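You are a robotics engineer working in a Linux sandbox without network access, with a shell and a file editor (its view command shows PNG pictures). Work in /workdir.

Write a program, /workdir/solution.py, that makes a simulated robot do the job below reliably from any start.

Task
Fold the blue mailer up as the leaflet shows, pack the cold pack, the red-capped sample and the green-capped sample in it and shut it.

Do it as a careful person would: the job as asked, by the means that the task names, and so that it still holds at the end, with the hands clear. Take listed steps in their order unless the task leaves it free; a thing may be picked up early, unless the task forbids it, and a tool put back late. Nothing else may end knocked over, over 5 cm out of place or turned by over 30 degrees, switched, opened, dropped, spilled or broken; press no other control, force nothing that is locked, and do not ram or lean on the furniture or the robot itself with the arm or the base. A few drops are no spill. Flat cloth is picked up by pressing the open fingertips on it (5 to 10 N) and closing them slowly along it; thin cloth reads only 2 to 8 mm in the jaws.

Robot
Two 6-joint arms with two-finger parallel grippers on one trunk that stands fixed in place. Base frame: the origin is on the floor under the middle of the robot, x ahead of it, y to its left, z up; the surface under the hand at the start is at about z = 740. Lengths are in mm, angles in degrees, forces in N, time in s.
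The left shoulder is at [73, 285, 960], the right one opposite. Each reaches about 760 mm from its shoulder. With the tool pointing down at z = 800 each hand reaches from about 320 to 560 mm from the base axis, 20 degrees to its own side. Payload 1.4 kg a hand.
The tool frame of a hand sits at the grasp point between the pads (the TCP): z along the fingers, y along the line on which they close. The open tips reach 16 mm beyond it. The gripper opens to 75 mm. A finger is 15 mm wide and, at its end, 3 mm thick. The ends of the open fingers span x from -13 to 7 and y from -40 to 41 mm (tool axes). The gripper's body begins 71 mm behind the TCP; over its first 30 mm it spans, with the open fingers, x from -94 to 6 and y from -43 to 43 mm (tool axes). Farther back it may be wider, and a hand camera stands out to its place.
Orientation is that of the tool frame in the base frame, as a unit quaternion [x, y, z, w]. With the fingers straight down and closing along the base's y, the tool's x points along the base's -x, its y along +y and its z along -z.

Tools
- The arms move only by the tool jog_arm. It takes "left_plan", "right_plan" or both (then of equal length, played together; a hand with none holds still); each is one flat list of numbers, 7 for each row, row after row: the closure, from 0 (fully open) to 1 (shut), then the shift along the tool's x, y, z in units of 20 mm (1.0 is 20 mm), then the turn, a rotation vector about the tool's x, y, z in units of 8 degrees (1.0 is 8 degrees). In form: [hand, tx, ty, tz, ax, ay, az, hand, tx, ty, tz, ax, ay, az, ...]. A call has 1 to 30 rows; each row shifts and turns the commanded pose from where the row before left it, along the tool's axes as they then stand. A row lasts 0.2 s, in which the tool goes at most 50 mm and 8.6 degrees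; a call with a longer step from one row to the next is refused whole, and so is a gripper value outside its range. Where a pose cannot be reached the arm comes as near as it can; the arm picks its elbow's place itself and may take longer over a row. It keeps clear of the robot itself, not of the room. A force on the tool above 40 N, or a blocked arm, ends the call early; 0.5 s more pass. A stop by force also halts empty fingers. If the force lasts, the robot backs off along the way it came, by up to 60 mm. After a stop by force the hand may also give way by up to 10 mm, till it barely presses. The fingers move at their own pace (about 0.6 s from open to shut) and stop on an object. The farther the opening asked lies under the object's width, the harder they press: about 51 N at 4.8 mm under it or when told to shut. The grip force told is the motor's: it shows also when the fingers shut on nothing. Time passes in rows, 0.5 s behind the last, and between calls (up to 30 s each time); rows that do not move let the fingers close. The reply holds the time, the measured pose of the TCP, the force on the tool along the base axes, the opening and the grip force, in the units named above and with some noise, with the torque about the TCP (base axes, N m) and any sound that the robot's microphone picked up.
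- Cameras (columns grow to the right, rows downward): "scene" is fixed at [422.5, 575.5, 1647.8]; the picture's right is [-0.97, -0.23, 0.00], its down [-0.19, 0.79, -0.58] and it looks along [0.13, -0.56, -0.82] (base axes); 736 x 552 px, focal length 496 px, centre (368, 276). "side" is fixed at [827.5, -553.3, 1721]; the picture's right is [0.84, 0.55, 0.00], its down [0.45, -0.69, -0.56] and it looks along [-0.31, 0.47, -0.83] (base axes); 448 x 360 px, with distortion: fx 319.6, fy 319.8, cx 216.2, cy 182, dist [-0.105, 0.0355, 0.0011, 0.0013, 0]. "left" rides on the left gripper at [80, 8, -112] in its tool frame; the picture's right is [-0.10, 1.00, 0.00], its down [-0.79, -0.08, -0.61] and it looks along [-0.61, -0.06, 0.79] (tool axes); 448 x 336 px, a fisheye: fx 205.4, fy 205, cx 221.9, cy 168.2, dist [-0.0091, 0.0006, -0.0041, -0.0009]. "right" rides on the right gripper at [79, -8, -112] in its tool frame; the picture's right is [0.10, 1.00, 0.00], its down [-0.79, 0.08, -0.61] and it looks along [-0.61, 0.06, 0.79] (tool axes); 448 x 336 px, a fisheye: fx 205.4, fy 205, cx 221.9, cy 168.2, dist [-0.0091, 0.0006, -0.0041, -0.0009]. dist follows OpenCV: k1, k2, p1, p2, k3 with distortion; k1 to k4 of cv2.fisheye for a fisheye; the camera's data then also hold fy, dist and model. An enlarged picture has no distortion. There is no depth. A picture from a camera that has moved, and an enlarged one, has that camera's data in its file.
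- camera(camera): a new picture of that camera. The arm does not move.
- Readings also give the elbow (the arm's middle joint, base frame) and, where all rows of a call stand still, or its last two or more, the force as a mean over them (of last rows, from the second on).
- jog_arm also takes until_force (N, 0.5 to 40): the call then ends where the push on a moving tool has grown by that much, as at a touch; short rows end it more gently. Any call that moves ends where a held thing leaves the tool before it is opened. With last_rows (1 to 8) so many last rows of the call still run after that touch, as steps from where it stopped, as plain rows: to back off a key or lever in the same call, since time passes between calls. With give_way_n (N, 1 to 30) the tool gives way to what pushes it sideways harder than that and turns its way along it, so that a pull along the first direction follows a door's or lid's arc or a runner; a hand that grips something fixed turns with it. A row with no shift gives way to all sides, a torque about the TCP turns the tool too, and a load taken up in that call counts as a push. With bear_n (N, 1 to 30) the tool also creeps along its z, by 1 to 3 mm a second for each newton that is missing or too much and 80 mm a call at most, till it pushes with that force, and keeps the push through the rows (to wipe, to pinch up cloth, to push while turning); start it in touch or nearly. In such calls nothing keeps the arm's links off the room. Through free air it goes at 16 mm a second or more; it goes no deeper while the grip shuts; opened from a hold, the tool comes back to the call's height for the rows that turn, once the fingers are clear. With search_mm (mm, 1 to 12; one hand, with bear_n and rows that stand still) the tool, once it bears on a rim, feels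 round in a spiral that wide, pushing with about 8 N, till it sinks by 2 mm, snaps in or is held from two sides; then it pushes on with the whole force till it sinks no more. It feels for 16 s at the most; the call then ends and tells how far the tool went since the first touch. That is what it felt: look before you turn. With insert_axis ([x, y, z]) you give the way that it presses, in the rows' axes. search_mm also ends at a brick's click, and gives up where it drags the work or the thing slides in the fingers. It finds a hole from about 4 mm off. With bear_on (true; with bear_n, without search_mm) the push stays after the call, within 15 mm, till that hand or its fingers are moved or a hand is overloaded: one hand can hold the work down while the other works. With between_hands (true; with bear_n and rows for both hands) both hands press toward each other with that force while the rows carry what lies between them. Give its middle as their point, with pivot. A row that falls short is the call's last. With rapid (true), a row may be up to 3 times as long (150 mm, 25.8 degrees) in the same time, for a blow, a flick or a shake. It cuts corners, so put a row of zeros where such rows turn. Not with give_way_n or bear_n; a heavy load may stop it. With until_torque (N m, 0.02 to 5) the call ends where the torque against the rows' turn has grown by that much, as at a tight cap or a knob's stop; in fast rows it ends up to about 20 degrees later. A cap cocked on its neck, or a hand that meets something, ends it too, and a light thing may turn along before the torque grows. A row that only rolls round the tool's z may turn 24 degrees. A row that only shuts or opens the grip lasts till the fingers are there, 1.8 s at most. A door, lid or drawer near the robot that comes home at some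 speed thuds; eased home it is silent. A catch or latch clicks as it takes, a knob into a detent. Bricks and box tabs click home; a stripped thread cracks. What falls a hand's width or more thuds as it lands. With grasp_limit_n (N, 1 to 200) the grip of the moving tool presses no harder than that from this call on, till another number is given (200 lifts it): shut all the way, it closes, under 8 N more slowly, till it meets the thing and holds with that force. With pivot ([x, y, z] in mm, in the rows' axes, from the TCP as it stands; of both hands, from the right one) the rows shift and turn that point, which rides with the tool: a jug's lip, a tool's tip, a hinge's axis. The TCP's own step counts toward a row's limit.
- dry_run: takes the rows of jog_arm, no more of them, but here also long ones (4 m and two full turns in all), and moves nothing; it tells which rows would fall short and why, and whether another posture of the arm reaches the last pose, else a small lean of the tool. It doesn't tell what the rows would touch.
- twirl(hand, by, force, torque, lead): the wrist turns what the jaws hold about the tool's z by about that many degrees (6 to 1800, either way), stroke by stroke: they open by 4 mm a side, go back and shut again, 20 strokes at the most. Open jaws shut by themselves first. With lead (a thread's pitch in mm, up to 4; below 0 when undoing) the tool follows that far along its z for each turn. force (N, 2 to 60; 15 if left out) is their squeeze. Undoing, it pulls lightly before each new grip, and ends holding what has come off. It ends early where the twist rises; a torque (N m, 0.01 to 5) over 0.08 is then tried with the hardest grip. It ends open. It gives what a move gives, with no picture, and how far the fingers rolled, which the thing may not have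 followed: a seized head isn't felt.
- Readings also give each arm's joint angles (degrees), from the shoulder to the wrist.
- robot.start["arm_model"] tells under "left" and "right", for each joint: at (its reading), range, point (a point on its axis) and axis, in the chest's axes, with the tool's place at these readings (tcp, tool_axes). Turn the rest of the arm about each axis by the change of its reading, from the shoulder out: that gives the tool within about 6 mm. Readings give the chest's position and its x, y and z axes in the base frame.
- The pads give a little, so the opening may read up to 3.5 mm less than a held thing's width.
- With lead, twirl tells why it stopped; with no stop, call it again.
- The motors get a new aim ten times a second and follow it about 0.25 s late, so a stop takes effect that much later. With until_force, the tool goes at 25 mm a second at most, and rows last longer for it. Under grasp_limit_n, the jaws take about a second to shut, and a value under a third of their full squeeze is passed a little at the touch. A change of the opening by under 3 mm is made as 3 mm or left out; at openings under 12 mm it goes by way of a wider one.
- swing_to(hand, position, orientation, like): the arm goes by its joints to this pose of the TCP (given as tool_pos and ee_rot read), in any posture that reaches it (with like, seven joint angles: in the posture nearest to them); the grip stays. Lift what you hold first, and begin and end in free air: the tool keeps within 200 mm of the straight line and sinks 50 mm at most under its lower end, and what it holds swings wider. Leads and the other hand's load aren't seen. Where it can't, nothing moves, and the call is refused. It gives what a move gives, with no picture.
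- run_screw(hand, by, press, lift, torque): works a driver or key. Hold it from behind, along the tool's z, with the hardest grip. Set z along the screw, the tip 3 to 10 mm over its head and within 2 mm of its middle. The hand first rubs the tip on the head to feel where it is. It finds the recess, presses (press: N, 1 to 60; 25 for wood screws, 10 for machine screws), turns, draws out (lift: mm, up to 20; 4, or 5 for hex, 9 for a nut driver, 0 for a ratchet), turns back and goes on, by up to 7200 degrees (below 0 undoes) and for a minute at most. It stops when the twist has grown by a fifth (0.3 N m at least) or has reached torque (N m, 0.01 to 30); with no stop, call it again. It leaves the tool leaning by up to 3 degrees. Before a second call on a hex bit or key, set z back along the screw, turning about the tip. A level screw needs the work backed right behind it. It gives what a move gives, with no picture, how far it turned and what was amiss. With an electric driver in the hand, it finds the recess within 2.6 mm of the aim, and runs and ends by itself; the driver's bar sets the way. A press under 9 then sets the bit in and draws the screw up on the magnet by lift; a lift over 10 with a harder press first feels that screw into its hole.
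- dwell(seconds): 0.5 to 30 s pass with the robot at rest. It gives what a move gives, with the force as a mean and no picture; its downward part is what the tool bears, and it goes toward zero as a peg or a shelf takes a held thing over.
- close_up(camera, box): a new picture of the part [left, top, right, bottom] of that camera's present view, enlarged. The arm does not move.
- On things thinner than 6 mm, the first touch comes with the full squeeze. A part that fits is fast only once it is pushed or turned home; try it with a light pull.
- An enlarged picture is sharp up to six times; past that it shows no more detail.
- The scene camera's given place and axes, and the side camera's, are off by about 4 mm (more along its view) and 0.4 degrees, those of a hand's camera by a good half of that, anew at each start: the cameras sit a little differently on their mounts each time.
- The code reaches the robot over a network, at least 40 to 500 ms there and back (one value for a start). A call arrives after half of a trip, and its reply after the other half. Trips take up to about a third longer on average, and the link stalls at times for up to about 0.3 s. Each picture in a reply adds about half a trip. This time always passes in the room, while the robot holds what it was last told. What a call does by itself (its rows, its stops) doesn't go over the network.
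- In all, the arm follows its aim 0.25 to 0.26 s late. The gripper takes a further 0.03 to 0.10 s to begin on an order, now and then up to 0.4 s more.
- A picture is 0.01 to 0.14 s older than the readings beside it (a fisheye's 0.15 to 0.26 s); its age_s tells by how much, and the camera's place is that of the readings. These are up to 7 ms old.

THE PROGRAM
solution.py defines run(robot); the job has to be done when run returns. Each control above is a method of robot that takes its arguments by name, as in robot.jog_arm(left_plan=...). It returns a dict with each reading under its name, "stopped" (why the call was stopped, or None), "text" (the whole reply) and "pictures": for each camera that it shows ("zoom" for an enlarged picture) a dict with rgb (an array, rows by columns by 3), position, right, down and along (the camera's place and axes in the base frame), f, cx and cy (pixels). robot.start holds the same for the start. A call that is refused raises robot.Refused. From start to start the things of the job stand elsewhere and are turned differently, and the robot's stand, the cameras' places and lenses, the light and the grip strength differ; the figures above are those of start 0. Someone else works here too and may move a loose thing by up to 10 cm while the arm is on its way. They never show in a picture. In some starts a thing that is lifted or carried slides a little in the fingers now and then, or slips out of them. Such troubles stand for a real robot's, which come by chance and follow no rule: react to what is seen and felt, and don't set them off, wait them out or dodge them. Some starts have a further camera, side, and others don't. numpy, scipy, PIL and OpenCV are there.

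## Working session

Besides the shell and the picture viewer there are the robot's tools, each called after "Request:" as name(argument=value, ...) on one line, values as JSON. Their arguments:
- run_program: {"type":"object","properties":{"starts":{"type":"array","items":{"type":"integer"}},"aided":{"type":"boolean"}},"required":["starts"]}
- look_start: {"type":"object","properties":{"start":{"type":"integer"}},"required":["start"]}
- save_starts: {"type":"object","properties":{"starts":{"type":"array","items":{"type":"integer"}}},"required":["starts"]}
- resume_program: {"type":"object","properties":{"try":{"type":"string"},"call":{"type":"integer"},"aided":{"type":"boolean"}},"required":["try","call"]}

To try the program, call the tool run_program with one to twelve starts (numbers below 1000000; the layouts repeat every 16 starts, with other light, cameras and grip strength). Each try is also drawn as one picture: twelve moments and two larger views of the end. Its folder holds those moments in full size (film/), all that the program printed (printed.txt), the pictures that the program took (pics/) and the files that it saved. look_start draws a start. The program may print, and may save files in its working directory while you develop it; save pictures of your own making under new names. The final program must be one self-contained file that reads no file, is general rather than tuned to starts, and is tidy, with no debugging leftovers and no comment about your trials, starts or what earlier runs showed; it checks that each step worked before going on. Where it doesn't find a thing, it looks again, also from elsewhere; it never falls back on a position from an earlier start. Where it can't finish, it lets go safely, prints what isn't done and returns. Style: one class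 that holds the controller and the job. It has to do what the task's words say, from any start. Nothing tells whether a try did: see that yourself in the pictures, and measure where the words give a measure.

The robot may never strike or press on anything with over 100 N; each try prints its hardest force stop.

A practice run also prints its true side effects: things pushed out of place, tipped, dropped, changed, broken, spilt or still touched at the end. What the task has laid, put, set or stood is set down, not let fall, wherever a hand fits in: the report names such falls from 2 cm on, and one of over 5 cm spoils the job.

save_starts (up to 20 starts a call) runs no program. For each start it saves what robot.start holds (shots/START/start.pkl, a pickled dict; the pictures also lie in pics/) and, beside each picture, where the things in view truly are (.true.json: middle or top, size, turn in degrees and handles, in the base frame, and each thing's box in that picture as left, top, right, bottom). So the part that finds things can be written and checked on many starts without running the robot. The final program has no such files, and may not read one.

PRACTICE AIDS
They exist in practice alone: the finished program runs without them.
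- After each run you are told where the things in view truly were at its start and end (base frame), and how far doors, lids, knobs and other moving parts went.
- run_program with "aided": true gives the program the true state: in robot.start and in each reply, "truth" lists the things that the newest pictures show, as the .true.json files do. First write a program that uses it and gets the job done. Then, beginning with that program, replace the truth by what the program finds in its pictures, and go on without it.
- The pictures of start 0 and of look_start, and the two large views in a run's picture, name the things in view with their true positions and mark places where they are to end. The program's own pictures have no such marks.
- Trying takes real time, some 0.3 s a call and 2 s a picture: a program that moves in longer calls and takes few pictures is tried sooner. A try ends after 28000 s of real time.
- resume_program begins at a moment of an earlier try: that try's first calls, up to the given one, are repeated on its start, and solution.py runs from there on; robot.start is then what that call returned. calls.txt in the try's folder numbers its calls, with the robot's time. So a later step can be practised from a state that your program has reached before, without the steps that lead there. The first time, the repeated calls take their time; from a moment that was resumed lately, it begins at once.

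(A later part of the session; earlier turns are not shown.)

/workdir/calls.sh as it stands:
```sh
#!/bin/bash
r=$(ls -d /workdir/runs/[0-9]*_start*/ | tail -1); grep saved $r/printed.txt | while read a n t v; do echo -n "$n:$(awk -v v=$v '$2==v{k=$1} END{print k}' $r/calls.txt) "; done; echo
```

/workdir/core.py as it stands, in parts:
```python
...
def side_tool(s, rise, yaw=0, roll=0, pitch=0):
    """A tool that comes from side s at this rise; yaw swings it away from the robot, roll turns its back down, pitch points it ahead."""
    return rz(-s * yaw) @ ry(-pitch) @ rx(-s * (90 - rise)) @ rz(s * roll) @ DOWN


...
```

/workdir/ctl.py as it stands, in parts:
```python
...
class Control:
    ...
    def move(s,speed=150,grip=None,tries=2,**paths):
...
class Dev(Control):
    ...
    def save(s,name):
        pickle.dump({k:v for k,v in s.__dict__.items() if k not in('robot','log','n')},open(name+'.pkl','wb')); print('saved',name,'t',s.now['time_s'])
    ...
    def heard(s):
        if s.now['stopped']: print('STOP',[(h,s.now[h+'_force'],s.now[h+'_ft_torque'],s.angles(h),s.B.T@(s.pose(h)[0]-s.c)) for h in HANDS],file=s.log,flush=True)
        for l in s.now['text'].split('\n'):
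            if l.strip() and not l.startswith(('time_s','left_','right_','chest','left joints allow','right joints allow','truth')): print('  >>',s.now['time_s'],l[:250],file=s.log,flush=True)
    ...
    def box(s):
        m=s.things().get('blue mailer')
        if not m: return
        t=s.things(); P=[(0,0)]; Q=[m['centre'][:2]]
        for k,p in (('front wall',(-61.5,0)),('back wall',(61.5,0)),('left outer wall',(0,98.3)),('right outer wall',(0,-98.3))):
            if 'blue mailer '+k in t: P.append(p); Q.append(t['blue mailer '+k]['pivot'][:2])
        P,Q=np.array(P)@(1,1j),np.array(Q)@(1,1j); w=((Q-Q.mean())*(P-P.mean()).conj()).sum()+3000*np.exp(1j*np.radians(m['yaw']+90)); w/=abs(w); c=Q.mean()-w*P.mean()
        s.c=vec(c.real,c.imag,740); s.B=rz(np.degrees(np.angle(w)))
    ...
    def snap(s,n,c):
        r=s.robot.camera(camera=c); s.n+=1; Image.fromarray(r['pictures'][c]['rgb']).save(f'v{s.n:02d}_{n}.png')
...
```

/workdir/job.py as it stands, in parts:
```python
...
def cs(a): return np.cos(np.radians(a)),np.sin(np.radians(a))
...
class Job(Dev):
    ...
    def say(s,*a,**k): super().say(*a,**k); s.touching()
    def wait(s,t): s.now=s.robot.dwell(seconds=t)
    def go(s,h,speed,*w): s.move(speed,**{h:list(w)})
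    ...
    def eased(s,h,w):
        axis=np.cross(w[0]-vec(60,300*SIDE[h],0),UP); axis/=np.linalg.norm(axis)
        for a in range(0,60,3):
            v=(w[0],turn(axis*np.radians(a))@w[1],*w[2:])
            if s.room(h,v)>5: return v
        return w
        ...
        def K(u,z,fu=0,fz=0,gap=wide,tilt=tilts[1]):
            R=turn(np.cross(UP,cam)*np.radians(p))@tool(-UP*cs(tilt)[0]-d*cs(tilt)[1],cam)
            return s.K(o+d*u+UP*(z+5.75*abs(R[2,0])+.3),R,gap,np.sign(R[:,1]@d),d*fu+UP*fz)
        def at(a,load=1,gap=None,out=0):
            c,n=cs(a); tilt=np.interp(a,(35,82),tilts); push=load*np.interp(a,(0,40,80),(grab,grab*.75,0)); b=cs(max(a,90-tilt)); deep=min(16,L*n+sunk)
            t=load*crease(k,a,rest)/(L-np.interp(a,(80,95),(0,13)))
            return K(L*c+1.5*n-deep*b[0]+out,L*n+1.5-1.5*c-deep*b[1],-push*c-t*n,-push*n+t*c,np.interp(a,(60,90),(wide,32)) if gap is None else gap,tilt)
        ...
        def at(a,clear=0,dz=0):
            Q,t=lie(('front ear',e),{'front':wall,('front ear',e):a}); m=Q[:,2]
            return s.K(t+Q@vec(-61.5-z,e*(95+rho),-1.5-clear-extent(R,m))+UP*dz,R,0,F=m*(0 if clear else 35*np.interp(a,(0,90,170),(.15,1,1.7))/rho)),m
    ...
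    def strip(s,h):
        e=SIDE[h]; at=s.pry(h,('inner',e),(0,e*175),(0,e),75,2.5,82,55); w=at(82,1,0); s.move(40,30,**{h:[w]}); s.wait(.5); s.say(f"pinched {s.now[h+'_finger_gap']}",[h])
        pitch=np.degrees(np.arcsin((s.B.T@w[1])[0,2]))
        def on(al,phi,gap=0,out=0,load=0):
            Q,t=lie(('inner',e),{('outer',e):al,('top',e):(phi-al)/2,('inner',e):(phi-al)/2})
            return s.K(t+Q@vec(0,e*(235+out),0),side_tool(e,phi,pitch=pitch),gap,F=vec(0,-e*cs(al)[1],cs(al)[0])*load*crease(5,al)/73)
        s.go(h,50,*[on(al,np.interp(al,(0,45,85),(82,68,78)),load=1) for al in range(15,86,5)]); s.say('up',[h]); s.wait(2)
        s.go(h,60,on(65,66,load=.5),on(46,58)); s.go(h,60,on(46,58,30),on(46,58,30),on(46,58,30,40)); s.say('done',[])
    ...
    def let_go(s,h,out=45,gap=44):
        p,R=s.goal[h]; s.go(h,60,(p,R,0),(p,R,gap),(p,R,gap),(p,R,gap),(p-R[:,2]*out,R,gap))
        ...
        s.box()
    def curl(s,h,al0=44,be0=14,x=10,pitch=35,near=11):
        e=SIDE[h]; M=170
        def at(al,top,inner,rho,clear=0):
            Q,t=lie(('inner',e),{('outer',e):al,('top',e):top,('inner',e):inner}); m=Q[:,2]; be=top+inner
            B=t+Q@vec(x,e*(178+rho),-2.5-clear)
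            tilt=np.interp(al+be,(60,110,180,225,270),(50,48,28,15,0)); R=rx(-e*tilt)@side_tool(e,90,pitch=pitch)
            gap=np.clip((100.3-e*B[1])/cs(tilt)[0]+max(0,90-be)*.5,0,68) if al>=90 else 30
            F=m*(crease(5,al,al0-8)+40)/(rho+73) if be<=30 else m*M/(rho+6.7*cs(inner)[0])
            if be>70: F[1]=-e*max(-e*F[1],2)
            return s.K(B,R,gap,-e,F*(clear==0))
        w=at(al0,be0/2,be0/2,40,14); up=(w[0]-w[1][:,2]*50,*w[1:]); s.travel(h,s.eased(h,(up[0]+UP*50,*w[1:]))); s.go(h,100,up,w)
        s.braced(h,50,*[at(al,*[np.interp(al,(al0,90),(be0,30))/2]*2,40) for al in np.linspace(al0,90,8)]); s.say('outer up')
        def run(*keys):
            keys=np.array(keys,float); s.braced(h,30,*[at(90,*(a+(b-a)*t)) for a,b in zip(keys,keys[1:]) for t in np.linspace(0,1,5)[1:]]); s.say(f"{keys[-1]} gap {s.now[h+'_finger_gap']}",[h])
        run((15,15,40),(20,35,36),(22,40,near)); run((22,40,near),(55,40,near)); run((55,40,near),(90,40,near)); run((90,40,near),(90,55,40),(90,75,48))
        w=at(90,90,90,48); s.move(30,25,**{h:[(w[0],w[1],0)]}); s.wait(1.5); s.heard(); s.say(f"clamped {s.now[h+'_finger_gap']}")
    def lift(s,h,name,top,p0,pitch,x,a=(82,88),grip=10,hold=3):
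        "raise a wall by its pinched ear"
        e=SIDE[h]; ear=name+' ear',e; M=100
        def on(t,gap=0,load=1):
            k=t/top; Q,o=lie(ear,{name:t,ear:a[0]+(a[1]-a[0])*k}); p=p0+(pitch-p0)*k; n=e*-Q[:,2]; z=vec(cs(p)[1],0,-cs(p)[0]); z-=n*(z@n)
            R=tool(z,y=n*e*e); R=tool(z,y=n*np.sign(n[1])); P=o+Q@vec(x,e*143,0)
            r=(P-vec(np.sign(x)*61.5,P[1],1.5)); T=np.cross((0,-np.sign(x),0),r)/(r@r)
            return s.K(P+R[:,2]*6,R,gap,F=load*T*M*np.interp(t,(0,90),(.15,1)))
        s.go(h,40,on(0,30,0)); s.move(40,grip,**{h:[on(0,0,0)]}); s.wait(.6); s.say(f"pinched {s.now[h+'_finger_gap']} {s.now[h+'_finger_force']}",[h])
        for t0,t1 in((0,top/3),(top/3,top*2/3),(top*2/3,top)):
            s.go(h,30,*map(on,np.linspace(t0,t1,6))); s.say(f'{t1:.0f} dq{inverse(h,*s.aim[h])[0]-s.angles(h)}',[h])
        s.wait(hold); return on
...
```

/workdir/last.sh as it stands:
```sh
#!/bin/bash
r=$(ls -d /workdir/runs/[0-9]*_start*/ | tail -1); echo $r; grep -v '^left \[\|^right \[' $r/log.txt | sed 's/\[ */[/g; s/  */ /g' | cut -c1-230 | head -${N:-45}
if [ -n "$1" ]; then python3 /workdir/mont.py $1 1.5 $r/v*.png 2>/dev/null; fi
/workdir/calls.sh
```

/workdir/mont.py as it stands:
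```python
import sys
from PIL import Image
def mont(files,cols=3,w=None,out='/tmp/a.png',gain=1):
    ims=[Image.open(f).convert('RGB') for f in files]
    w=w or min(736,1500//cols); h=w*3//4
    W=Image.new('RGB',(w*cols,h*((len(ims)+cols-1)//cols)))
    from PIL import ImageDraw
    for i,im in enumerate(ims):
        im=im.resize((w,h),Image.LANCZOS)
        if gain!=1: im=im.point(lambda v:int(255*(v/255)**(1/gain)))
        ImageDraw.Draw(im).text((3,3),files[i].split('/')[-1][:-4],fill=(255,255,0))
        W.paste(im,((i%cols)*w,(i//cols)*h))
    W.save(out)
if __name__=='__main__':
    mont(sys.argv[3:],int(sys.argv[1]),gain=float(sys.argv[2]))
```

```bash
cd /workdir; ls runs/0{04,05,06,07}*/ | head -40; grep -h "ro=\|rt=\|ri=\|lo=\|lt=\|li=" runs/05[4-6]_start6/log.txt | sed 's/\[ */[/g; s/  */ /g' | cut -c1-160
```

```text
runs/004_start6/:
calls.txt
film
film.png
pics
printed.txt
solution.py
v01_down.png
v02_push.png
v03_lift.png
v04_end.png
v05_end.png

runs/005_start0/:
calls.txt
film
film.png
log.pkl
pics
printed.txt
solution.py

runs/005_start6/:
calls.txt
film
film.png
log.pkl
pics
printed.txt
solution.py

runs/006_start6/:
calls.txt
film
film.png
h0.png
h1.png
log.pkl
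pics
printed.txt
290 held l[-4.1 34.3 -0.6] e[-4. 4.4 -3.9] F[-0.4 -0.5 -21.1] r[-32. -117.7 121.6] e[2. -0.6 1.6] F[-0.2 -0.1 2.9] rfe=89 lfe=88 rbe=93 lbe=73 F=68 lt=1 box[402
298 in r[-1.2 -219.5 3.6] e[-1.2 3.3 -0.5] F[0.3 7.9 -2.7] rfe=89 lfe=88 rbe=93 lbe=73 F=68 lt=1 box[402 63 741] -1 t0
302 up r[-0.7 -189.3 61.9] e[-0.8 -5.6 -4.4] F[-0.2 5.9 -2.7] rfe=89 lfe=88 rbe=93 lbe=73 F=68 lt=1 rt=18 ri=37 box[402 63 741] -1 t0
305 rest rfe=89 lfe=88 rbe=93 lbe=73 F=68 lt=1 rt=3 ri=13 box[402 63 741] -1 t0
290 held l[-3.8 34.3 -0.7] e[-3.7 4.4 -4. ] F[-0.5 -0.4 -20.6] r[-32. -117.7 121.6] e[2. -0.6 1.6] F[-0.2 -0.1 2.9] rfe=89 lfe=88 rbe=93 lbe=73 F=68 lt=1 box[40
298 in r[-1.6 -219.5 3.2] e[-1.5 3.3 -0.9] F[0.5 7.9 -2.5] rfe=89 lfe=88 rbe=93 lbe=73 F=68 lt=1 box[402 63 741] -1 t0
302 up r[-0.8 -187.2 63.8] e[-0.8 -3.6 -2.4] F[0.1 5.8 -3.2] rfe=89 lfe=88 rbe=93 lbe=73 F=68 lt=1 rt=18 ri=39 box[402 63 741] -1 t0
305 rest rfe=89 lfe=88 rbe=93 lbe=73 F=68 lt=1 rt=3 ri=14 box[402 63 741] -1 t0
307 down [-1.9, -1.0, 17.3] [-1.3, 0.1, 5.1] l[-2.9 34.2 -0.8] e[-2.9 4.3 -4. ] F[-0.6 0.5 -18.6] r[-1.3 -235.4 13.9] e[-1.4 -1.2 -0.1] F[-0.1 1.2 -4.4] rfe=89 
308 under [0.3, 2.3, 17.1] [0.5, -2.3, 4.4] l[-3.5 34.1 -0.6] e[-3.4 4.2 -3.9] F[-0.1 -2.5 -17.5] r[-0.9 -219. 14.1] e[-0.9 0.2 0. ] F[-0.1 3.2 -3.1] rfe=89 lfe
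313 82 r[-0.1 -167.8 63.2] e[-0.2 -1.9 0.6] F[-0.6 1.6 -2.1] rfe=89 lfe=88 rbe=93 lbe=73 F=68 ro=13 lt=1 rt=20 ri=44 box[402 63 741] -1 t0
315 pinched 7.4 r[0.7 -184.6 58.6] e[0.7 0.1 -1.4] F[0.5 0.9 1. ] rfe=89 lfe=88 rbe=93 lbe=73 F=68 ro=12 lt=1 rt=19 ri=44 box[402 63 741] -1 t0
319 up r[-0.6 -148.3 113.3] e[-0.8 -8.4 -16.8] F[-0.7 0.3 3.1] rfe=89 lfe=88 rbe=93 lbe=73 F=68 lo=1 ro=64 lt=1 rt=1 box[401 62 743] -1 t1
298 in r[-1.9 -219.5 3.4] e[-1.8 3.3 -0.8] F[0.5 7.9 -2.5] rfe=89 lfe=88 rbe=93 lbe=73 F=68 lt=1 box[402 63 741] -1 t0
302 up r[-1.2 -194.5 58.4] e[-1.3 -5.6 -4.5] F[0.1 6. -1. ] rfe=89 lfe=88 rbe=93 lbe=73 F=68 lt=1 rt=18 ri=32 box[402 63 741] -1 t0
305 rest rfe=89 lfe=88 rbe=93 lbe=73 F=68 lt=1 rt=2 ri=10 box[402 63 741] -1 t0
311 82 r[-1.6 -169.4 63.7] e[-1.7 -3.6 1. ] F[-0.2 2.1 -2.2] rfe=89 lfe=88 rbe=93 lbe=73 F=68 ro=6 lt=1 rt=21 ri=53 box[402 63 741] -1 t0
314 pinched 2.2 r[-2.1 -184.1 60.2] e[-2.1 0.6 0.2] F[0.6 0.8 -0.6] rfe=89 lfe=88 rbe=93 lbe=73 F=68 ro=5 lt=1 rt=19 ri=58 box[402 63 741] -1 t0
319 up r[-2.2 -116.7 130.3] e[-2.2 0.8 -6.3] F[0.4 1.9 2.1] rfe=89 lfe=88 rbe=93 lbe=73 F=68 ro=82 lt=1 rt=1 ri=-3 box[401 63 741] -1 t0
326 done rfe=89 lfe=88 rbe=93 lbe=73 F=68 ro=42 lt=1 rt=5 ri=8 box[401 63 741] -1 t0
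347 nudged rfe=89 lfe=88 rbe=93 lbe=73 F=85 ro=42 lt=1 li=1 box[401 63 741] -1 t0
369 in l[-6.1 218.6 3.9] e[-6.2 -4. -0.2] F[-0.7 -8.2 -6.1] rfe=89 lfe=88 rbe=93 lbe=73 F=85 ro=42 lt=1 rt=5 li=1 box[401 63 741] -1 t0
373 up l[-6. 189.2 60.2] e[-6. 0.9 -2. ] F[0.6 -5.3 0. ] rfe=89 lfe=88 rbe=93 lbe=73 F=85 ro=42 lt=26 rt=5 li=29 box[401 63 741] -1 t0
376 rest rfe=89 lfe=88 rbe=93 lbe=73 F=85 ro=42 lt=8 rt=5 li=10 box[401 63 741] -1 t0
383 82 l[-3.4 169.1 66.5] e[-3.3 3.3 3.9] F[0.3 -1.8 -0.4] rfe=89 lfe=88 rbe=93 lbe=73 F=85 lo=12 ro=42 lt=33 rt=5 li=31 box[401 63 741] -1 t0
385 pinched 2.2 l[-2.7 181.8 63.6] e[-2.8 -2.9 3.6] F[0.1 -0.1 -1.7] rfe=89 lfe=88 rbe=93 lbe=73 F=85 lo=12 ro=42 lt=35 rt=5 li=34 box[401 63 741] -1 t0
390 up l[-2.4 118.8 123.7] e[-2.3 1.3 -12.9] F[-0.5 -1.4 5.7] rfe=89 lfe=88 rbe=93 lbe=73 F=85 lo=81 ro=42 lt=4 rt=5 li=-6 box[402 64 741] -2 t0
397 done rfe=89 lfe=88 rbe=93 lbe=73 F=85 lo=41 ro=42 lt=12 rt=5 li=1 box[402 65 741] -1 t0
```

```bash
cd /workdir
python3 - <<'E'
s=open('job.py').read()
a=s.index("        run((15,15,40),(20,35,36)"); b=s.index("    def lift(")
s=s[:a]+'''        run((15,15,40),(45,45,48),(55,55,52))
        def vee(gap,P,up=0):
            g=np.degrees(np.arctan((gap/2-4.85)/60)); R=rx(-e*g)@side_tool(e,90,pitch=pitch); arm=R@vec(6,0,-78-up)
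            F=P*vec(0,-e*cs(g/2)[1],-cs(g/2)[0]); p=vec(0,e*95,79)-arm; p[0]=x
            return s.K(p,R,gap,0,F,np.cross(arm,F))
        def step(tag,*w,speed=30): s.move(speed,grip,**{h:w}); s.say(f"{tag} gap {s.now[h+'_finger_gap']} {s.now[h+'_force']}",[h])
        step('vee',vee(74,0,3)); step('press',vee(74,P))
        for g0,g1 in((74,50),(50,30),(30,14)): step(g1,*[vee(g,P) for g in np.linspace(g0,g1,7)])
        s.vee=None; step('shut',*[vee(g,P) for g in (11,8,8,8)]); s.snap('shut',h)
        step('eased',vee(8,0),vee(8,0,8))
'''+s[b:]
s=s.replace("x=10,pitch=35,near=11):","x=18,pitch=40,P=20,grip=12):")
open('job.py','w').write(s)
E
cat > solution.py <<'E'
import sys; sys.path.insert(0,'/workdir')
from job import *
def run(robot):
    s=Job(robot,load='/workdir/runs/060_start6/e.pkl'); K=s.K
    try:
        s.curl('right',41,13); s.save('f')
        s.go('right',40,(*s.goal['right'],50)); s.wait(1); s.say('open',[]); s.snap('hand','right')
    except Trouble as e: print(e)
E
```

```text
(no output)
```

Request:
resume_program(try="060_start6", call=193, aided=true)

```text
start 6: the program ran to its end; ended at 477 s after 15 calls; force stops 0; side effects: lab box left back ear is still touched; lab box right inner is still touched; lab box right side is still touched; picture: runs/064_start6/film.png
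truly, at the start (base frame, mm): blue mailer middle [399.0, 61.0, 741.0], turned -90.0 degrees; cold pack middle [406.0, 515.0, 748.0], turned 102.0 degrees; blue mailer inside top [403.0, 61.0, 743.0], turned -90.0 degrees; red-capped sample middle [334.0, -288.0, 748.0], turned -31.0 degrees; green-capped sample middle [502.0, -273.0, 748.0], turned -165.0 degrees; blue mailer left front ear middle [302.0, 184.0, 741.0], turned to -0.0 degrees (shut 90.0, open 0.0); blue mailer right front ear middle [302.0, -62.0, 741.0], turned to -0.0 degrees (shut 90.0, open 0.0); blue mailer front wall middle [301.0, 61.0, 741.0], turned to 0.0 degrees (shut 90.0, open 0.0); blue mailer left outer wall middle [399.0, 196.0, 741.0], turned to 0.0 degrees (shut 90.0, open 0.0); blue mailer left wall top middle [399.0, 236.0, 741.0], turned to 0.0 degrees (shut 90.0, open 0.0); blue mailer right outer wall middle [399.0, -74.0, 741.0], turned to 0.0 degrees (shut 90.0, open 0.0); blue mailer right wall top middle [399.0, -114.0, 741.0], turned to 0.0 degrees (shut 90.0, open 0.0); blue mailer left inner wall middle [399.0, 275.0, 741.0], turned to 0.0 degrees (shut 90.0, open 0.0); blue mailer right inner wall middle [399.0, -153.0, 741.0], turned to 0.0 degrees (shut 90.0, open 0.0); blue mailer left back ear middle [496.0, 184.0, 741.0], turned to 0.0 degrees (shut 90.0, open 0.0); blue mailer back wall middle [497.0, 61.0, 741.0], turned to -0.0 degrees (shut 90.0, open 0.0)
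truly, at the end (base frame, mm): blue mailer middle [396.0, 76.0, 742.0], turned -92.0 degrees; cold pack middle [406.0, 515.0, 748.0], turned 102.0 degrees; red-capped sample middle [334.0, -288.0, 748.0], turned -31.0 degrees; green-capped sample middle [502.0, -273.0, 748.0], turned -165.0 degrees; blue mailer right outer wall middle [393.0, -22.0, 778.0], turned to 90.3 degrees (shut 90.0, open 0.0); blue mailer left back ear middle [434.0, 169.0, 778.0], turned to 92.6 degrees (shut 90.0, open 0.0); blue mailer right inner wall middle [393.0, -13.0, 782.0], turned to 121.2 degrees (shut 90.0, open 0.0); blue mailer right back ear middle [428.0, -20.0, 778.0], turned to 90.0 degrees (shut 90.0, open 0.0); blue mailer right front ear middle [356.0, -17.0, 779.0], turned to 90.0 degrees (shut 90.0, open 0.0); blue mailer left outer wall middle [400.0, 203.0, 765.0], turned to 39.5 degrees (shut 90.0, open 0.0); blue mailer right wall top middle [393.0, -19.0, 817.0], turned to 54.5 degrees (shut 90.0, open 0.0); blue mailer left front ear middle [362.0, 174.0, 779.0], turned to 87.8 degrees (shut 90.0, open 0.0); blue mailer left wall top middle [401.0, 233.0, 791.0], turned to 11.6 degrees (shut 90.0, open 0.0); blue mailer left lid wing middle [466.0, 188.0, 875.0], turned to 0.0 degrees (shut 90.0, open 0.0); blue mailer left inner wall middle [402.0, 257.0, 822.0], turned to 1.3 degrees (shut 90.0, open 0.0); blue mailer back wall middle [459.0, 74.0, 778.0], turned to 88.2 degrees (shut 90.0, open 0.0)
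truly, parts that move: blue mailer left front ear turns from 90 (shut) to 0 (open) degrees: -0 at the start, -0 to 87.9 on the way, 87.8 at the end; blue mailer right front ear turns from 90 (shut) to 0 (open) degrees: -0 at the start, -0 to 90.1 on the way, 90 at the end; blue mailer front wall turns from 90 (shut) to 0 (open) degrees: 0 at the start, 0 to 84.5 on the way, 84.5 at the end; blue mailer left outer wall turns from 90 (shut) to 0 (open) degrees: 0 at the start, 0 to 39.7 on the way, 39.5 at the end; blue mailer left wall top turns from 90 (shut) to 0 (open) degrees: 0 at the start, 0 to 11.6 on the way, 11.6 at the end; blue mailer right outer wall turns from 90 (shut) to 0 (open) degrees: 0 at the start, 0 to 90.4 on the way, 90.3 at the end; blue mailer right wall top turns from 90 (shut) to 0 (open) degrees: 0 at the start, 0 to 62.4 on the way, 54.5 at the end; blue mailer left inner wall turns from 90 (shut) to 0 (open) degrees: 0 at the start, 0 to 1.3 on the way, 1.3 at the end
saved f t 473.6
```

```bash
cd /workdir; ./last.sh 2
```

```text
/workdir/runs/064_start6/
454 outer up l[31.9 95.5 49.5] e[-8.8 3.6 -5.3] F[-1.6 -1.1 -0.3] r[15.9 -93.3 97.1] e[-2.3 6.7 1.7] F[1.5 1.9 -2.7] ro=90 rt=13 ri=27 box[400 67 741] 1 t0
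458 [55. 55. 52.] gap 61.8 r[16.5 -72.8 47.7] e[-1.5 -1.1 -3.5] F[2.1 3.7 -6.7] rt=23 ri=92 box[399 67 741] 1 t0
459 vee gap 74.4 [-0.5, 0.8, 4.2] r[21.1 -69.4 31.2] e[3.1 -1.8 3.4] F[-0.1 0.8 0.5] rt=20 ri=100 box[400 67 741] 1 t0
 near right {'outer-/body': 3, 'top-/body': 1, 'inner-/body': 2}
462 press gap 73.6 [-0.6, -2.0, 15.6] r[12.2 -74.6 15.9] e[-5.6 -6.2 -13.8] F[2.4 4.5 -16.1] ri=108 box[398 67 741] 1 t0
 near right {'front ear-/body': 0, 'outer-/body': 0, 'top-/body': 0, 'inner-/fing': 0}
464 50 gap 50.0 [-1.2, -4.3, 10.6] r[7.1 -86.1 6.9] e[-10.7 -9.1 -19.1] F[0.1 0.8 -11.3] lbe=92 ri=134 box[397 75 742] -1 t0
 near right {'front ear-/body': 0, 'outer-/body': 0, 'top-/body': 1, 'inner-/body': 0}
467 30 gap 40.0 [-0.1, -3.5, 13.3] r[5.4 -97.1 3.5] e[-12.3 -11.8 -20.4] F[-0.9 -1. -7.6] rt=50 ri=124 box[397 77 742] -2 t0
 near right {'front ear-/body': 2, 'outer-/body': 0, 'top-/body': 1, 'inner-/body': 0}
469 14 gap 40.7 [-3.4, -8.2, 15.4] r[4.7 -104.6 4. ] e[-13. -12. -19.1] F[-2.2 -2.1 -2.8] rt=59 ri=120 box[397 77 742] -2 t0
 near right {'front ear-/body': 3, 'outer-/body': 1, 'top-/body': 1, 'inner-/body': 0}
470 shut gap 42.2 [-3.0, -7.9, 15.2] r[4.8 -105.2 4.6] e[-12.9 -9.8 -18.5] F[-3. -2.9 -0.7] rt=62 ri=118 box[396 77 741] -2 t0
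 near right {'front ear-/body': 3, 'outer-/body': 0, 'top-/body': 0, 'inner-/body': 1}
474 eased gap 42.5 [-2.3, -3.1, 3.5] r[4.3 -100.7 7.6] e[-13.6 -5.2 -9.4] F[1.4 0. 3.5] lbe=94 box[395 79 742] -3 t0
 near right {'front ear-/body': 0, 'outer-/body': 1, 'top-/body': 0, 'inner-/body': 1}
476 open rt=54 ri=121 box[396 76 742] -2 t0
 near right {'front ear-/body': 0, 'outer-/body': 1, 'top-/body': 0, 'inner-/body': 1}
f:205 
```

```bash
cd /workdir
python3 - <<'E'
s=open('job.py').read()
a=s.index("        run((15,15,40),(45,45,48)"); b=s.index("    def lift(")
s=s[:a]+'''        run((15,15,40),(45,45,48)); run((45,45,48),(68,68,48)); run((68,68,48),(80,80,48))
        w=at(90,90,90,48); s.move(30,grip,**{h:[(w[0],w[1],0)]}); s.wait(1.5); s.heard(); s.say(f"clamped {s.now[h+'_finger_gap']}")
'''+s[b:]
s=s.replace("x=18,pitch=40,P=20,grip=12):","x=10,pitch=35,grip=25):")
open('job.py','w').write(s)
E
cat > solution.py <<'E'
import sys; sys.path.insert(0,'/workdir')
from job import *
def run(robot):
    s=Job(robot,load='/workdir/runs/060_start6/e.pkl'); K=s.K
    try:
        s.curl('right',41,13); s.let_go('left',60,30); s.say('left off'); s.box()
        p,R=s.goal['left']; s.go('left',150,s.eased('left',(p+vec(-20,90,70),R,20))); s.save('f')
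        s.curl('left',41,13); s.snap('hand','left')
        s.go('left',40,(*s.goal['left'],50)); s.wait(1); s.say('open',[]); s.snap('hand','left')
    except Trouble as e: print(e)
E
```

```text
(no output)
```

Request:
resume_program(try="060_start6", call=193, aided=true)

```text
start 6: the program ran to its end; ended at 493 s after 22 calls; force stops 0; side effects: lab box right side is still touched; lab box right inner is still touched; lab box left inner is still touched; picture: runs/065_start6/film.png
truly, at the start (base frame, mm): blue mailer middle [399.0, 61.0, 741.0], turned -90.0 degrees; cold pack middle [406.0, 515.0, 748.0], turned 102.0 degrees; blue mailer inside top [403.0, 61.0, 743.0], turned -90.0 degrees; red-capped sample middle [334.0, -288.0, 748.0], turned -31.0 degrees; green-capped sample middle [502.0, -273.0, 748.0], turned -165.0 degrees; blue mailer left front ear middle [302.0, 184.0, 741.0], turned to -0.0 degrees (shut 90.0, open 0.0); blue mailer right front ear middle [302.0, -62.0, 741.0], turned to -0.0 degrees (shut 90.0, open 0.0); blue mailer front wall middle [301.0, 61.0, 741.0], turned to 0.0 degrees (shut 90.0, open 0.0); blue mailer left outer wall middle [399.0, 196.0, 741.0], turned to 0.0 degrees (shut 90.0, open 0.0); blue mailer left wall top middle [399.0, 236.0, 741.0], turned to 0.0 degrees (shut 90.0, open 0.0); blue mailer right outer wall middle [399.0, -74.0, 741.0], turned to 0.0 degrees (shut 90.0, open 0.0); blue mailer right wall top middle [399.0, -114.0, 741.0], turned to 0.0 degrees (shut 90.0, open 0.0); blue mailer left inner wall middle [399.0, 275.0, 741.0], turned to 0.0 degrees (shut 90.0, open 0.0); blue mailer right inner wall middle [399.0, -153.0, 741.0], turned to 0.0 degrees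 (shut 90.0, open 0.0); blue mailer left back ear middle [496.0, 184.0, 741.0], turned to 0.0 degrees (shut 90.0, open 0.0); blue mailer back wall middle [497.0, 61.0, 741.0], turned to -0.0 degrees (shut 90.0, open 0.0)
truly, at the end (base frame, mm): blue mailer middle [403.0, 70.0, 742.0], turned -89.0 degrees; cold pack middle [406.0, 515.0, 748.0], turned 102.0 degrees; red-capped sample middle [334.0, -288.0, 748.0], turned -31.0 degrees; green-capped sample middle [502.0, -273.0, 748.0], turned -165.0 degrees; blue mailer right inner wall middle [404.0, -22.0, 782.0], turned to 120.5 degrees (shut 90.0, open 0.0); blue mailer right outer wall middle [405.0, -28.0, 778.0], turned to 90.4 degrees (shut 90.0, open 0.0); blue mailer left inner wall middle [401.0, 143.0, 785.0], turned to 60.8 degrees (shut 90.0, open 0.0); blue mailer left outer wall middle [401.0, 169.0, 778.0], turned to 88.6 degrees (shut 90.0, open 0.0); blue mailer left wall top middle [401.0, 166.0, 815.0], turned to 87.4 degrees (shut 90.0, open 0.0); blue mailer right wall top middle [405.0, -25.0, 816.0], turned to 59.1 degrees (shut 90.0, open 0.0); blue mailer right back ear middle [440.0, -24.0, 778.0], turned to 89.9 degrees (shut 90.0, open 0.0); blue mailer left front ear middle [364.0, 164.0, 779.0], turned to 89.3 degrees (shut 90.0, open 0.0); blue mailer right front ear middle [367.0, -26.0, 779.0], turned to 90.0 degrees (shut 90.0, open 0.0); blue mailer left back ear middle [436.0, 166.0, 778.0], turned to 89.4 degrees (shut 90.0, open 0.0); blue mailer front wall middle [338.0, 69.0, 778.0], turned to 84.7 degrees (shut 90.0, open 0.0); blue mailer back wall middle [466.0, 71.0, 778.0], turned to 87.8 degrees (shut 90.0, open 0.0)
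truly, parts that move: blue mailer left front ear turns from 90 (shut) to 0 (open) degrees: -0 at the start, -0 to 90 on the way, 89.3 at the end; blue mailer right front ear turns from 90 (shut) to 0 (open) degrees: -0 at the start, -0 to 90.1 on the way, 90 at the end; blue mailer front wall turns from 90 (shut) to 0 (open) degrees: 0 at the start, 0 to 84.7 on the way, 84.7 at the end; blue mailer left outer wall turns from 90 (shut) to 0 (open) degrees: 0 at the start, 0 to 90.3 on the way, 88.6 at the end; blue mailer left wall top turns from 90 (shut) to 0 (open) degrees: 0 at the start, 0 to 93 on the way, 87.4 at the end; blue mailer right outer wall turns from 90 (shut) to 0 (open) degrees: 0 at the start, 0 to 90.4 on the way, 90.4 at the end; blue mailer right wall top turns from 90 (shut) to 0 (open) degrees: 0 at the start, 0 to 59.4 on the way, 59.1 at the end; blue mailer left inner wall turns from 90 (shut) to 0 (open) degrees: 0 at the start, 0 to 72.1 on the way, 60.8 at the end
saved f t 469.4
```

```bash
cd /workdir; ./last.sh 2
```

```text
/workdir/runs/065_start6/
453 outer up l[31.8 95.1 49.6] e[-8.8 3.2 -5.2] F[-1.9 -0.9 0.1] r[6.2 -96.4 95.7] e[-3.9 3.5 0.3] F[1.4 2.5 -3. ] ro=90 rt=12 ri=26 box[399 67 741] 1 t0
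456 [45. 45. 48.] gap 62.5 r[6.4 -74.2 64. ] e[-3.6 -1.4 -3.2] F[1.7 3.8 -7. ] rt=28 ri=67 box[399 67 741] 1 t0
459 [68. 68. 48.] gap 42.5 r[6.8 -78.6 35.6] e[-3.2 -0.1 -3. ] F[1.1 2.3 -4.4] rt=23 ri=116 box[399 69 741] 1 t0
 near right {'front ear-/fing': 5, 'outer-/fing': 2}
460 [80. 80. 48.] gap 25.9 r[6.7 -84. 29.1] e[-3.4 2.5 -0.7] F[0.6 1.4 -1.5] rt=26 ri=132 box[399 70 742] 0 t0
 near right {'front ear-/fing': 2, 'back ear-/fing': 3, 'top-/fing': 4}
464 clamped 8.1 l[31.9 95.4 49.5] e[-8.8 3.5 -5.3] F[-2.2 -0.8 0.3] r[10.5 -95.3 27.5] e[0.5 -0.6 1. ] F[0.1 0.1 -0.2] rt=58 ri=122 box[400 68 742] 1 t0
 near right {'front ear-/fing': 3, 'back ear-/fing': 3}
467 left off l[-6.3 95.9 94.9] e[-1.3 2.4 1.2] F[-5.4 0.8 6.4] r[10.7 -95.3 27.5] e[0.7 -0.6 1. ] F[0.2 0.2 -0.7] box[400 68 742] 1 t0
 near right {'front ear-/fing': 3, 'back ear-/fing': 3}
479 outer up l[3.2 97.7 94.1] e[-6.7 -2.5 -1.3] F[4.3 -5.1 -5.7] r[11.2 -88.6 27.9] e[0.9 6.1 1.4] F[0.4 1.5 -0.2] lfe=90 lbe=90 lo=90 lt=27 li=14 box[400 75 743] 2 t1
482 [45. 45. 48.] gap 61.4 l[2.3 76. 60.9] e[-7.8 2.9 -6.3] F[5.1 -6.1 -11.3] lt=73 li=22 box[400 70 742] 2 t0
 near right {'inner-/fing': 3}
484 [68. 68. 48.] gap 44.4 l[5.6 79.6 37.4] e[-4.4 0.9 -1.1] F[5.3 -4.5 -11.6] lt=93 rt=59 li=42 ri=120 box[401 69 741] 2 t0
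 near left {'outer+/fing': 5}
 near right {'inner-/fing': 2}
486 [80. 80. 48.] gap 26.6 l[7.1 86.7 30.5] e[-2.9 -0. 0.7] F[1.7 -2.1 -4. ] li=66 box[402 68 741] 2 t0
 near left {'front ear+/fing': 5, 'outer+/fing': 2, 'inner+/fing': 3}
 near right {'front ear-/fing': 1, 'back ear-/fing': 1, 'inner-/fing': 2}
489 clamped 21.5 l[9.6 90.1 30.3] e[-0.3 -4.6 3.8] F[-0.5 1.3 1.8] r[11.6 -93.3 27.3] e[1.3 1.4 0.8] F[0.5 2.1 -1. ] li=72 box[403 68 741] 1 t0
 near left {'front ear+/fing': 4, 'back ear+/fing': 5, 'top+/fing': 3}
 near right {'front ear-/fing': 1, 'back ear-/fing': 1, 'inner-/fing': 2}
493 open lo=89 lt=87 li=61 box[403 70 742] 1 t0
 near right {'inner-/fing': 3}
f:203 
```

```bash
cd /workdir
python3 - <<'E'
s=open('job.py').read()
a=s.index("        run((15,15,40),(45,45,48)"); b=s.index("    def lift(")
s=s[:a]+'''        run((15,15,40),(45,45,48),(68,68,52),(75,75,62))
        R=side_tool(e,90,pitch=pitch); low=lambda gap,z=10:s.K((x,e*(100.3-gap/2),z),R,gap)
        s.go(h,30,low(40)); s.say('low',[h])
        for g in (26,20,15,11,0):
            w=low(max(g,9)); s.move(30,200,**{h:[(*w[:2],g)]}); s.say(f"{g} gap {s.now[h+'_finger_gap']} {s.now[h+'_finger_force']}",[h])
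        s.wait(1); s.heard(); s.say(f"clamped {s.now[h+'_finger_gap']}",[])
'''+s[b:]
open('job.py','w').write(s)
E
cat > solution.py <<'E'
import sys; sys.path.insert(0,'/workdir')
from job import *
def run(robot):
    s=Job(robot,load='/workdir/runs/065_start6/f.pkl'); K=s.K; h='left'
    try:
        s.curl(h,41,13); s.save('g'); s.snap('hand',h)
        for g in (12,16,30): s.go(h,40,(*s.goal[h],g)); s.wait(1); s.heard(); s.say(f"open {s.now[h+'_finger_gap']}",[])
        s.snap('hand',h)
    except Trouble as e: print(e)
E
```

```text
(no output)
```

Request:
resume_program(try="065_start6", call=203, aided=true)

```text
start 6: the program ran to its end; ended at 507 s after 21 calls; force stops 0; side effects: lab box right side is still touched; lab box right inner is still touched; lab box left roll is still touched; picture: runs/066_start6/film.png
truly, at the start (base frame, mm): blue mailer middle [399.0, 61.0, 741.0], turned -90.0 degrees; cold pack middle [406.0, 515.0, 748.0], turned 102.0 degrees; blue mailer inside top [403.0, 61.0, 743.0], turned -90.0 degrees; red-capped sample middle [334.0, -288.0, 748.0], turned -31.0 degrees; green-capped sample middle [502.0, -273.0, 748.0], turned -165.0 degrees; blue mailer left front ear middle [302.0, 184.0, 741.0], turned to -0.0 degrees (shut 90.0, open 0.0); blue mailer right front ear middle [302.0, -62.0, 741.0], turned to -0.0 degrees (shut 90.0, open 0.0); blue mailer front wall middle [301.0, 61.0, 741.0], turned to 0.0 degrees (shut 90.0, open 0.0); blue mailer left outer wall middle [399.0, 196.0, 741.0], turned to 0.0 degrees (shut 90.0, open 0.0); blue mailer left wall top middle [399.0, 236.0, 741.0], turned to 0.0 degrees (shut 90.0, open 0.0); blue mailer right outer wall middle [399.0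, -74.0, 741.0], turned to 0.0 degrees (shut 90.0, open 0.0); blue mailer right wall top middle [399.0, -114.0, 741.0], turned to 0.0 degrees (shut 90.0, open 0.0); blue mailer left inner wall middle [399.0, 275.0, 741.0], turned to 0.0 degrees (shut 90.0, open 0.0); blue mailer right inner wall middle [399.0, -153.0, 741.0], turned to 0.0 degrees (shut 90.0, open 0.0); blue mailer left back ear middle [496.0, 184.0, 741.0], turned to 0.0 degrees (shut 90.0, open 0.0); blue mailer back wall middle [497.0, 61.0, 741.0], turned to -0.0 degrees (shut 90.0, open 0.0)
truly, at the end (base frame, mm): blue mailer middle [399.0, 71.0, 742.0], turned -88.0 degrees; cold pack middle [406.0, 515.0, 748.0], turned 102.0 degrees; red-capped sample middle [334.0, -288.0, 748.0], turned -31.0 degrees; green-capped sample middle [502.0, -273.0, 748.0], turned -165.0 degrees; blue mailer right inner wall middle [402.0, -20.0, 782.0], turned to 120.2 degrees (shut 90.0, open 0.0); blue mailer right outer wall middle [402.0, -27.0, 778.0], turned to 90.3 degrees (shut 90.0, open 0.0); blue mailer left inner wall middle [396.0, 163.0, 780.0], turned to 97.8 degrees (shut 90.0, open 0.0); blue mailer left outer wall middle [396.0, 170.0, 778.0], turned to 89.7 degrees (shut 90.0, open 0.0); blue mailer left back ear middle [431.0, 168.0, 778.0], turned to 89.5 degrees (shut 90.0, open 0.0); blue mailer right wall top middle [402.0, -23.0, 817.0], turned to 59.4 degrees (shut 90.0, open 0.0); blue mailer right back ear middle [437.0, -22.0, 778.0], turned to 89.9 degrees (shut 90.0, open 0.0); blue mailer right front ear middle [365.0, -25.0, 779.0], turned to 90.0 degrees (shut 90.0, open 0.0); blue mailer left front ear middle [359.0, 165.0, 779.0], turned to 89.5 degrees (shut 90.0, open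 0.0); blue mailer left wall top middle [396.0, 167.0, 815.0], turned to 81.5 degrees (shut 90.0, open 0.0); blue mailer back wall middle [462.0, 73.0, 778.0], turned to 87.8 degrees (shut 90.0, open 0.0); blue mailer right lid wing middle [469.0, -41.0, 875.0], turned to 0.9 degrees (shut 90.0, open 0.0)
truly, parts that move: blue mailer left front ear turns from 90 (shut) to 0 (open) degrees: -0 at the start, -0 to 90 on the way, 89.5 at the end; blue mailer right front ear turns from 90 (shut) to 0 (open) degrees: -0 at the start, -0 to 90.1 on the way, 90 at the end; blue mailer front wall turns from 90 (shut) to 0 (open) degrees: 0 at the start, 0 to 84.7 on the way, 84.7 at the end; blue mailer left outer wall turns from 90 (shut) to 0 (open) degrees: 0 at the start, 0 to 90.3 on the way, 89.7 at the end; blue mailer left wall top turns from 90 (shut) to 0 (open) degrees: 0 at the start, 0 to 92.9 on the way, 81.5 at the end; blue mailer right outer wall turns from 90 (shut) to 0 (open) degrees: 0 at the start, 0 to 90.4 on the way, 90.3 at the end; blue mailer right wall top turns from 90 (shut) to 0 (open) degrees: 0 at the start, 0 to 59.4 on the way, 59.4 at the end; blue mailer left inner wall turns from 90 (shut) to 0 (open) degrees: 0 at the start, 0 to 100.7 on the way, 97.8 at the end
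saved g t 497.1
```

```bash
cd /workdir; ./last.sh 2
```

```text
/workdir/runs/066_start6/
479 outer up l[4.5 97.6 95.3] e[-5.5 -2.7 -0.1] F[4.4 -5.2 -5.9] r[11.2 -87.3 28.1] e[0.8 7.4 1.6] F[0.5 1.4 -0.2] lfe=90 lbe=90 lo=90 lt=28 li=14 box[399 76 744] 2 t1
484 [75. 75. 62.] gap 42.2 l[10.4 80.5 23.1] e[0.4 1. 3. ] F[4.4 -3.9 -8.9] lt=93 rt=59 li=54 ri=120 box[401 69 742] 2 t0
 near left {'outer+/fing': 3, 'inner+/fing': 4}
 near right {'inner-/fing': 2}
486 low l[13.3 82.1 14.4] e[3.3 1.9 4.4] F[-1.6 0. 2.7] li=62 box[401 69 742] 2 t0
 near left {'front ear+/body': 1, 'outer+/body': 0, 'top+/body': 0, 'inner+/body': 3}
 near right {'inner-/fing': 2}
487 26 gap 25.2 10.6 l[13.4 88.5 14.1] e[3.4 1.3 4.1] F[0.5 -0.6 -1.2] lt=87 li=79 box[401 68 742] 2 t0
 near left {'front ear+/body': 1, 'back ear+/fing': 4, 'top+/body': 0, 'inner+/body': 0}
 near right {'front ear-/fing': 1, 'inner-/fing': 2}
STOP [('left', [-1.5, 0.1, 2.3], [-0.18, 0.27, -0.07], array([-27.1, 24.3, 44.7, -12.3, 15.3, -25.6]), array([13.1, 91.7, 15. ])), ('right', [0.1, -0.7, -0.8], [0.03, -0.11, 0.03], array([41.6, 35.6, 19.6, 9. , -18.8, 36.4]), arra
 >> 488.3 stopped in row 1 (left hand): the held thing left the tool; the commanded pose is now the measured one
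490 20 gap 18.9 10.1 l[12.9 91.6 14.8] e[2.9 1.4 4.8] F[-0.6 -0.2 1.8] lt=76 li=95 box[401 68 742] 2 t0
 near left {'front ear+/body': 2, 'back ear+/fing': 4, 'top+/body': 0}
 near right {'front ear-/fing': 2, 'back ear-/fing': 1, 'inner-/fing': 1}
491 15 gap 15.9 10.2 l[13.2 92.5 15.3] e[3.2 -0.2 5.3] F[1.6 -0.4 -2.9] lt=73 li=101 box[401 68 742] 2 t0
 near left {'front ear+/body': 2, 'back ear+/fing': 4, 'top+/body': 0}
 near right {'front ear-/fing': 2, 'back ear-/fing': 2, 'inner-/fing': 1}
STOP [('left', [-1.1, 0.4, 0.8], [0.01, 0.07, -0.02], array([-26.4, 24. , 45.5, -13.4, 15.4, -24.1]), array([13.9, 97.7, 15.3])), ('right', [-0.2, 0.3, -0.5], [-0.12, 0.09, -0.07], array([41.8, 35.2, 20.5, 7.8, -18.8, 36.6]), arra
 >> 492.9 heard: click, click
 >> 492.9 stopped in row 1 (left hand): the held thing left the tool; the commanded pose is now the measured one
494 11 gap 11.1 0.7 l[12.9 96.7 14.1] e[2.8 2. 4.1] F[-0.1 -1.1 -1. ] lt=80 box[400 70 742] 2 t0
 near left {'front ear+/body': 2, 'back ear+/fing': 3, 'outer+/body': 2, 'top+/body': 0}
 near right {'inner-/fing': 3}
495 0 gap 8.5 52.5 l[13. 97.4 14.3] e[2.9 1.7 4.3] F[2.2 -1.2 -4.9] box[400 70 742] 2 t0
 near left {'front ear+/fing': 1, 'outer+/fing': 2}
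 near right {'inner-/fing': 3}
497 clamped 8.5 box[400 70 742] 2 t0
 near left {'front ear+/fing': 1, 'back ear+/fing': 1, 'outer+/fing': 2}
 near right {'inner-/fing': 3}
501 open 12.6 li=98 box[399 70 742] 2 t0
 near left {'front ear+/body': 3, 'back ear+/fing': 3, 'outer+/body': 1, 'top+/body': 0}
 near right {'inner-/fing': 2}
504 open 15.5 box[399 71 742] 2 t0
 near left {'front ear+/body': 3, 'back ear+/fing': 4, 'outer+/body': 2, 'top+/body': 0}
 near right {'inner-/fing': 2}
506 open 29.6 box[399 71 742] 2 t0
 near left {'front ear+/body': 2, 'outer+/body': 2, 'top+/body': 0, 'inner+/body': 0}
 near right {'inner-/fing': 2}
g:216 
```

```bash
cd /workdir
cat > solution.py <<'E'
import sys; sys.path.insert(0,'/workdir')
from job import *
def run(robot):
    s=Job(robot,load='/workdir/runs/065_start6/f.pkl'); K=s.K; h='right'; e=-1
    try:
        R=side_tool(e,90,pitch=35); arm=R@vec(6,0,-80)
        def low(P,gap=12,z=15): F=vec(0,0,-P); return K((10,e*95,z),R,gap,0,F,np.cross(arm,F))
        s.move(30,200,**{h:[(*s.goal[h],12),low(0)]}); s.say(f"low {s.now[h+'_finger_gap']}",[h])
        for P in (10,18,24,28,32):
            s.go(h,30,low(P)); s.wait(.5); s.heard(); s.say(f"{P} {s.now[h+'_force']} {s.now[h+'_finger_gap']} {s.now[h+'_finger_force']}",[h])
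        s.go(h,30,low(0),low(0,12,25)); s.save('g')
        s.go(h,40,(*s.goal[h],30)); s.wait(1); s.heard(); s.say(f"open {s.now[h+'_finger_gap']}",[])
    except Trouble as e: print(e)
E
```

```text
(no output)
```

Request:
resume_program(try="065_start6", call=203, aided=true)

```text
start 6: the program ran to its end; ended at 491 s after 14 calls; force stops 0; side effects: none; picture: runs/067_start6/film.png
truly, at the start (base frame, mm): blue mailer middle [399.0, 61.0, 741.0], turned -90.0 degrees; cold pack middle [406.0, 515.0, 748.0], turned 102.0 degrees; blue mailer inside top [403.0, 61.0, 743.0], turned -90.0 degrees; red-capped sample middle [334.0, -288.0, 748.0], turned -31.0 degrees; green-capped sample middle [502.0, -273.0, 748.0], turned -165.0 degrees; blue mailer left front ear middle [302.0, 184.0, 741.0], turned to -0.0 degrees (shut 90.0, open 0.0); blue mailer right front ear middle [302.0, -62.0, 741.0], turned to -0.0 degrees (shut 90.0, open 0.0); blue mailer front wall middle [301.0, 61.0, 741.0], turned to 0.0 degrees (shut 90.0, open 0.0); blue mailer left outer wall middle [399.0, 196.0, 741.0], turned to 0.0 degrees (shut 90.0, open 0.0); blue mailer left wall top middle [399.0, 236.0, 741.0], turned to 0.0 degrees (shut 90.0, open 0.0); blue mailer right outer wall middle [399.0, -74.0, 741.0], turned to 0.0 degrees (shut 90.0, open 0.0); blue mailer right wall top middle [399.0, -114.0, 741.0], turned to 0.0 degrees (shut 90.0, open 0.0); blue mailer left inner wall middle [399.0, 275.0, 741.0], turned to 0.0 degrees (shut 90.0, open 0.0); blue mailer right inner wall middle [399.0, -153.0, 741.0], turned to 0.0 degrees (shut 90.0, open 0.0); blue mailer left back ear middle [496.0, 184.0, 741.0], turned to 0.0 degrees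 (shut 90.0, open 0.0); blue mailer back wall middle [497.0, 61.0, 741.0], turned to -0.0 degrees (shut 90.0, open 0.0)
truly, at the end (base frame, mm): blue mailer middle [404.0, 67.0, 741.0], turned -89.0 degrees; cold pack middle [406.0, 515.0, 748.0], turned 102.0 degrees; blue mailer inside top [408.0, 68.0, 743.0], turned -89.0 degrees; red-capped sample middle [334.0, -288.0, 748.0], turned -31.0 degrees; green-capped sample middle [502.0, -273.0, 748.0], turned -165.0 degrees; blue mailer right inner wall middle [406.0, -24.0, 779.0], turned to 90.4 degrees (shut 90.0, open 0.0); blue mailer right outer wall middle [406.0, -31.0, 778.0], turned to 89.6 degrees (shut 90.0, open 0.0); blue mailer right front ear middle [371.0, -28.0, 778.0], turned to 89.5 degrees (shut 90.0, open 0.0); blue mailer right wall top middle [406.0, -28.0, 815.0], turned to 89.0 degrees (shut 90.0, open 0.0); blue mailer right back ear middle [442.0, -27.0, 778.0], turned to 89.5 degrees (shut 90.0, open 0.0); blue mailer left inner wall middle [399.0, 249.0, 820.0], turned to 1.3 degrees (shut 90.0, open 0.0); blue mailer front wall middle [341.0, 66.0, 778.0], turned to 87.9 degrees (shut 90.0, open 0.0); blue mailer back wall middle [467.0, 69.0, 778.0], turned to 86.4 degrees (shut 90.0, open 0.0); blue mailer right lid wing middle [476.0, -45.0, 874.0], turned to 0.9 degrees (shut 90.0, open 0.0); blue mailer left lid wing middle [471.0, 183.0, 874.0], turned to 0.0 degrees (shut 90.0, open 0.0); blue mailer left wall top middle [400.0, 225.0, 790.0], turned to 11.7 degrees (shut 90.0, open 0.0)
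truly, parts that move: blue mailer left front ear turns from 90 (shut) to 0 (open) degrees: -0 at the start, -0 to -0 on the way, -0 at the end; blue mailer right front ear turns from 90 (shut) to 0 (open) degrees: -0 at the start, -0 to 90 on the way, 89.5 at the end; blue mailer front wall turns from 90 (shut) to 0 (open) degrees: 0 at the start, 0 to 87.9 on the way, 87.9 at the end; blue mailer left outer wall turns from 90 (shut) to 0 (open) degrees: 0 at the start, 0 to 0 on the way, 0 at the end; blue mailer left wall top turns from 90 (shut) to 0 (open) degrees: 0 at the start, 0 to 11.7 on the way, 11.7 at the end; blue mailer right outer wall turns from 90 (shut) to 0 (open) degrees: 0 at the start, 0 to 90.4 on the way, 89.6 at the end; blue mailer right wall top turns from 90 (shut) to 0 (open) degrees: 0 at the start, 0 to 89 on the way, 89 at the end; blue mailer left inner wall turns from 90 (shut) to 0 (open) degrees: 0 at the start, 0 to 1.3 on the way, 1.3 at the end
saved g t 487.9
```

```bash
cd /workdir; ./last.sh | grep -v near
```

```text
/workdir/runs/067_start6/
471 low 11.1 r[16.9 -91.8 22.2] e[6.8 3.4 7.2] F[1.6 0.9 -4.8] B=82 rt=56 box[406 71 741] 2 t0
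474 10 [2.7, 2.2, 11.0] 10.7 1.7 r[14.4 -95.3 15.6] e[4.4 -0.2 0.6] F[0.7 -0.2 -9.1] rt=59 ri=119 box[405 69 742] 2 t0
477 18 [0.9, 0.9, 17.5] 10.4 0.1 r[14. -96.9 14. ] e[4. -1.8 -1. ] F[1. -0.4 -13.9] rt=64 ri=114 box[405 69 742] 2 t0
479 24 [-0.4, -1.1, 23.5] 10.4 0.1 r[11.6 -99.6 11.3] e[1.7 -4.6 -3.7] F[1.6 -0.6 -18.2] rt=69 ri=110 box[405 68 742] 2 t0
 >> 481.6 heard: click, click
482 28 [2.1, 1.5, 25.8] 10.4 0.1 r[10.8 -101.9 8.4] e[1. -6.9 -6.6] F[1.3 -0.8 -19.8] rt=80 ri=100 box[405 68 743] 2 t1
484 32 [3.0, 1.6, 26.0] 10.4 0.0 r[9. -103.2 4.1] e[-0.8 -8.2 -10.9] F[1.3 -1.2 -22. ] F=88 B=84 rt=89 ri=92 box[405 68 743] 2 t1
491 open 30.3 B=86 box[404 67 741] 1 t0
g:215 
```

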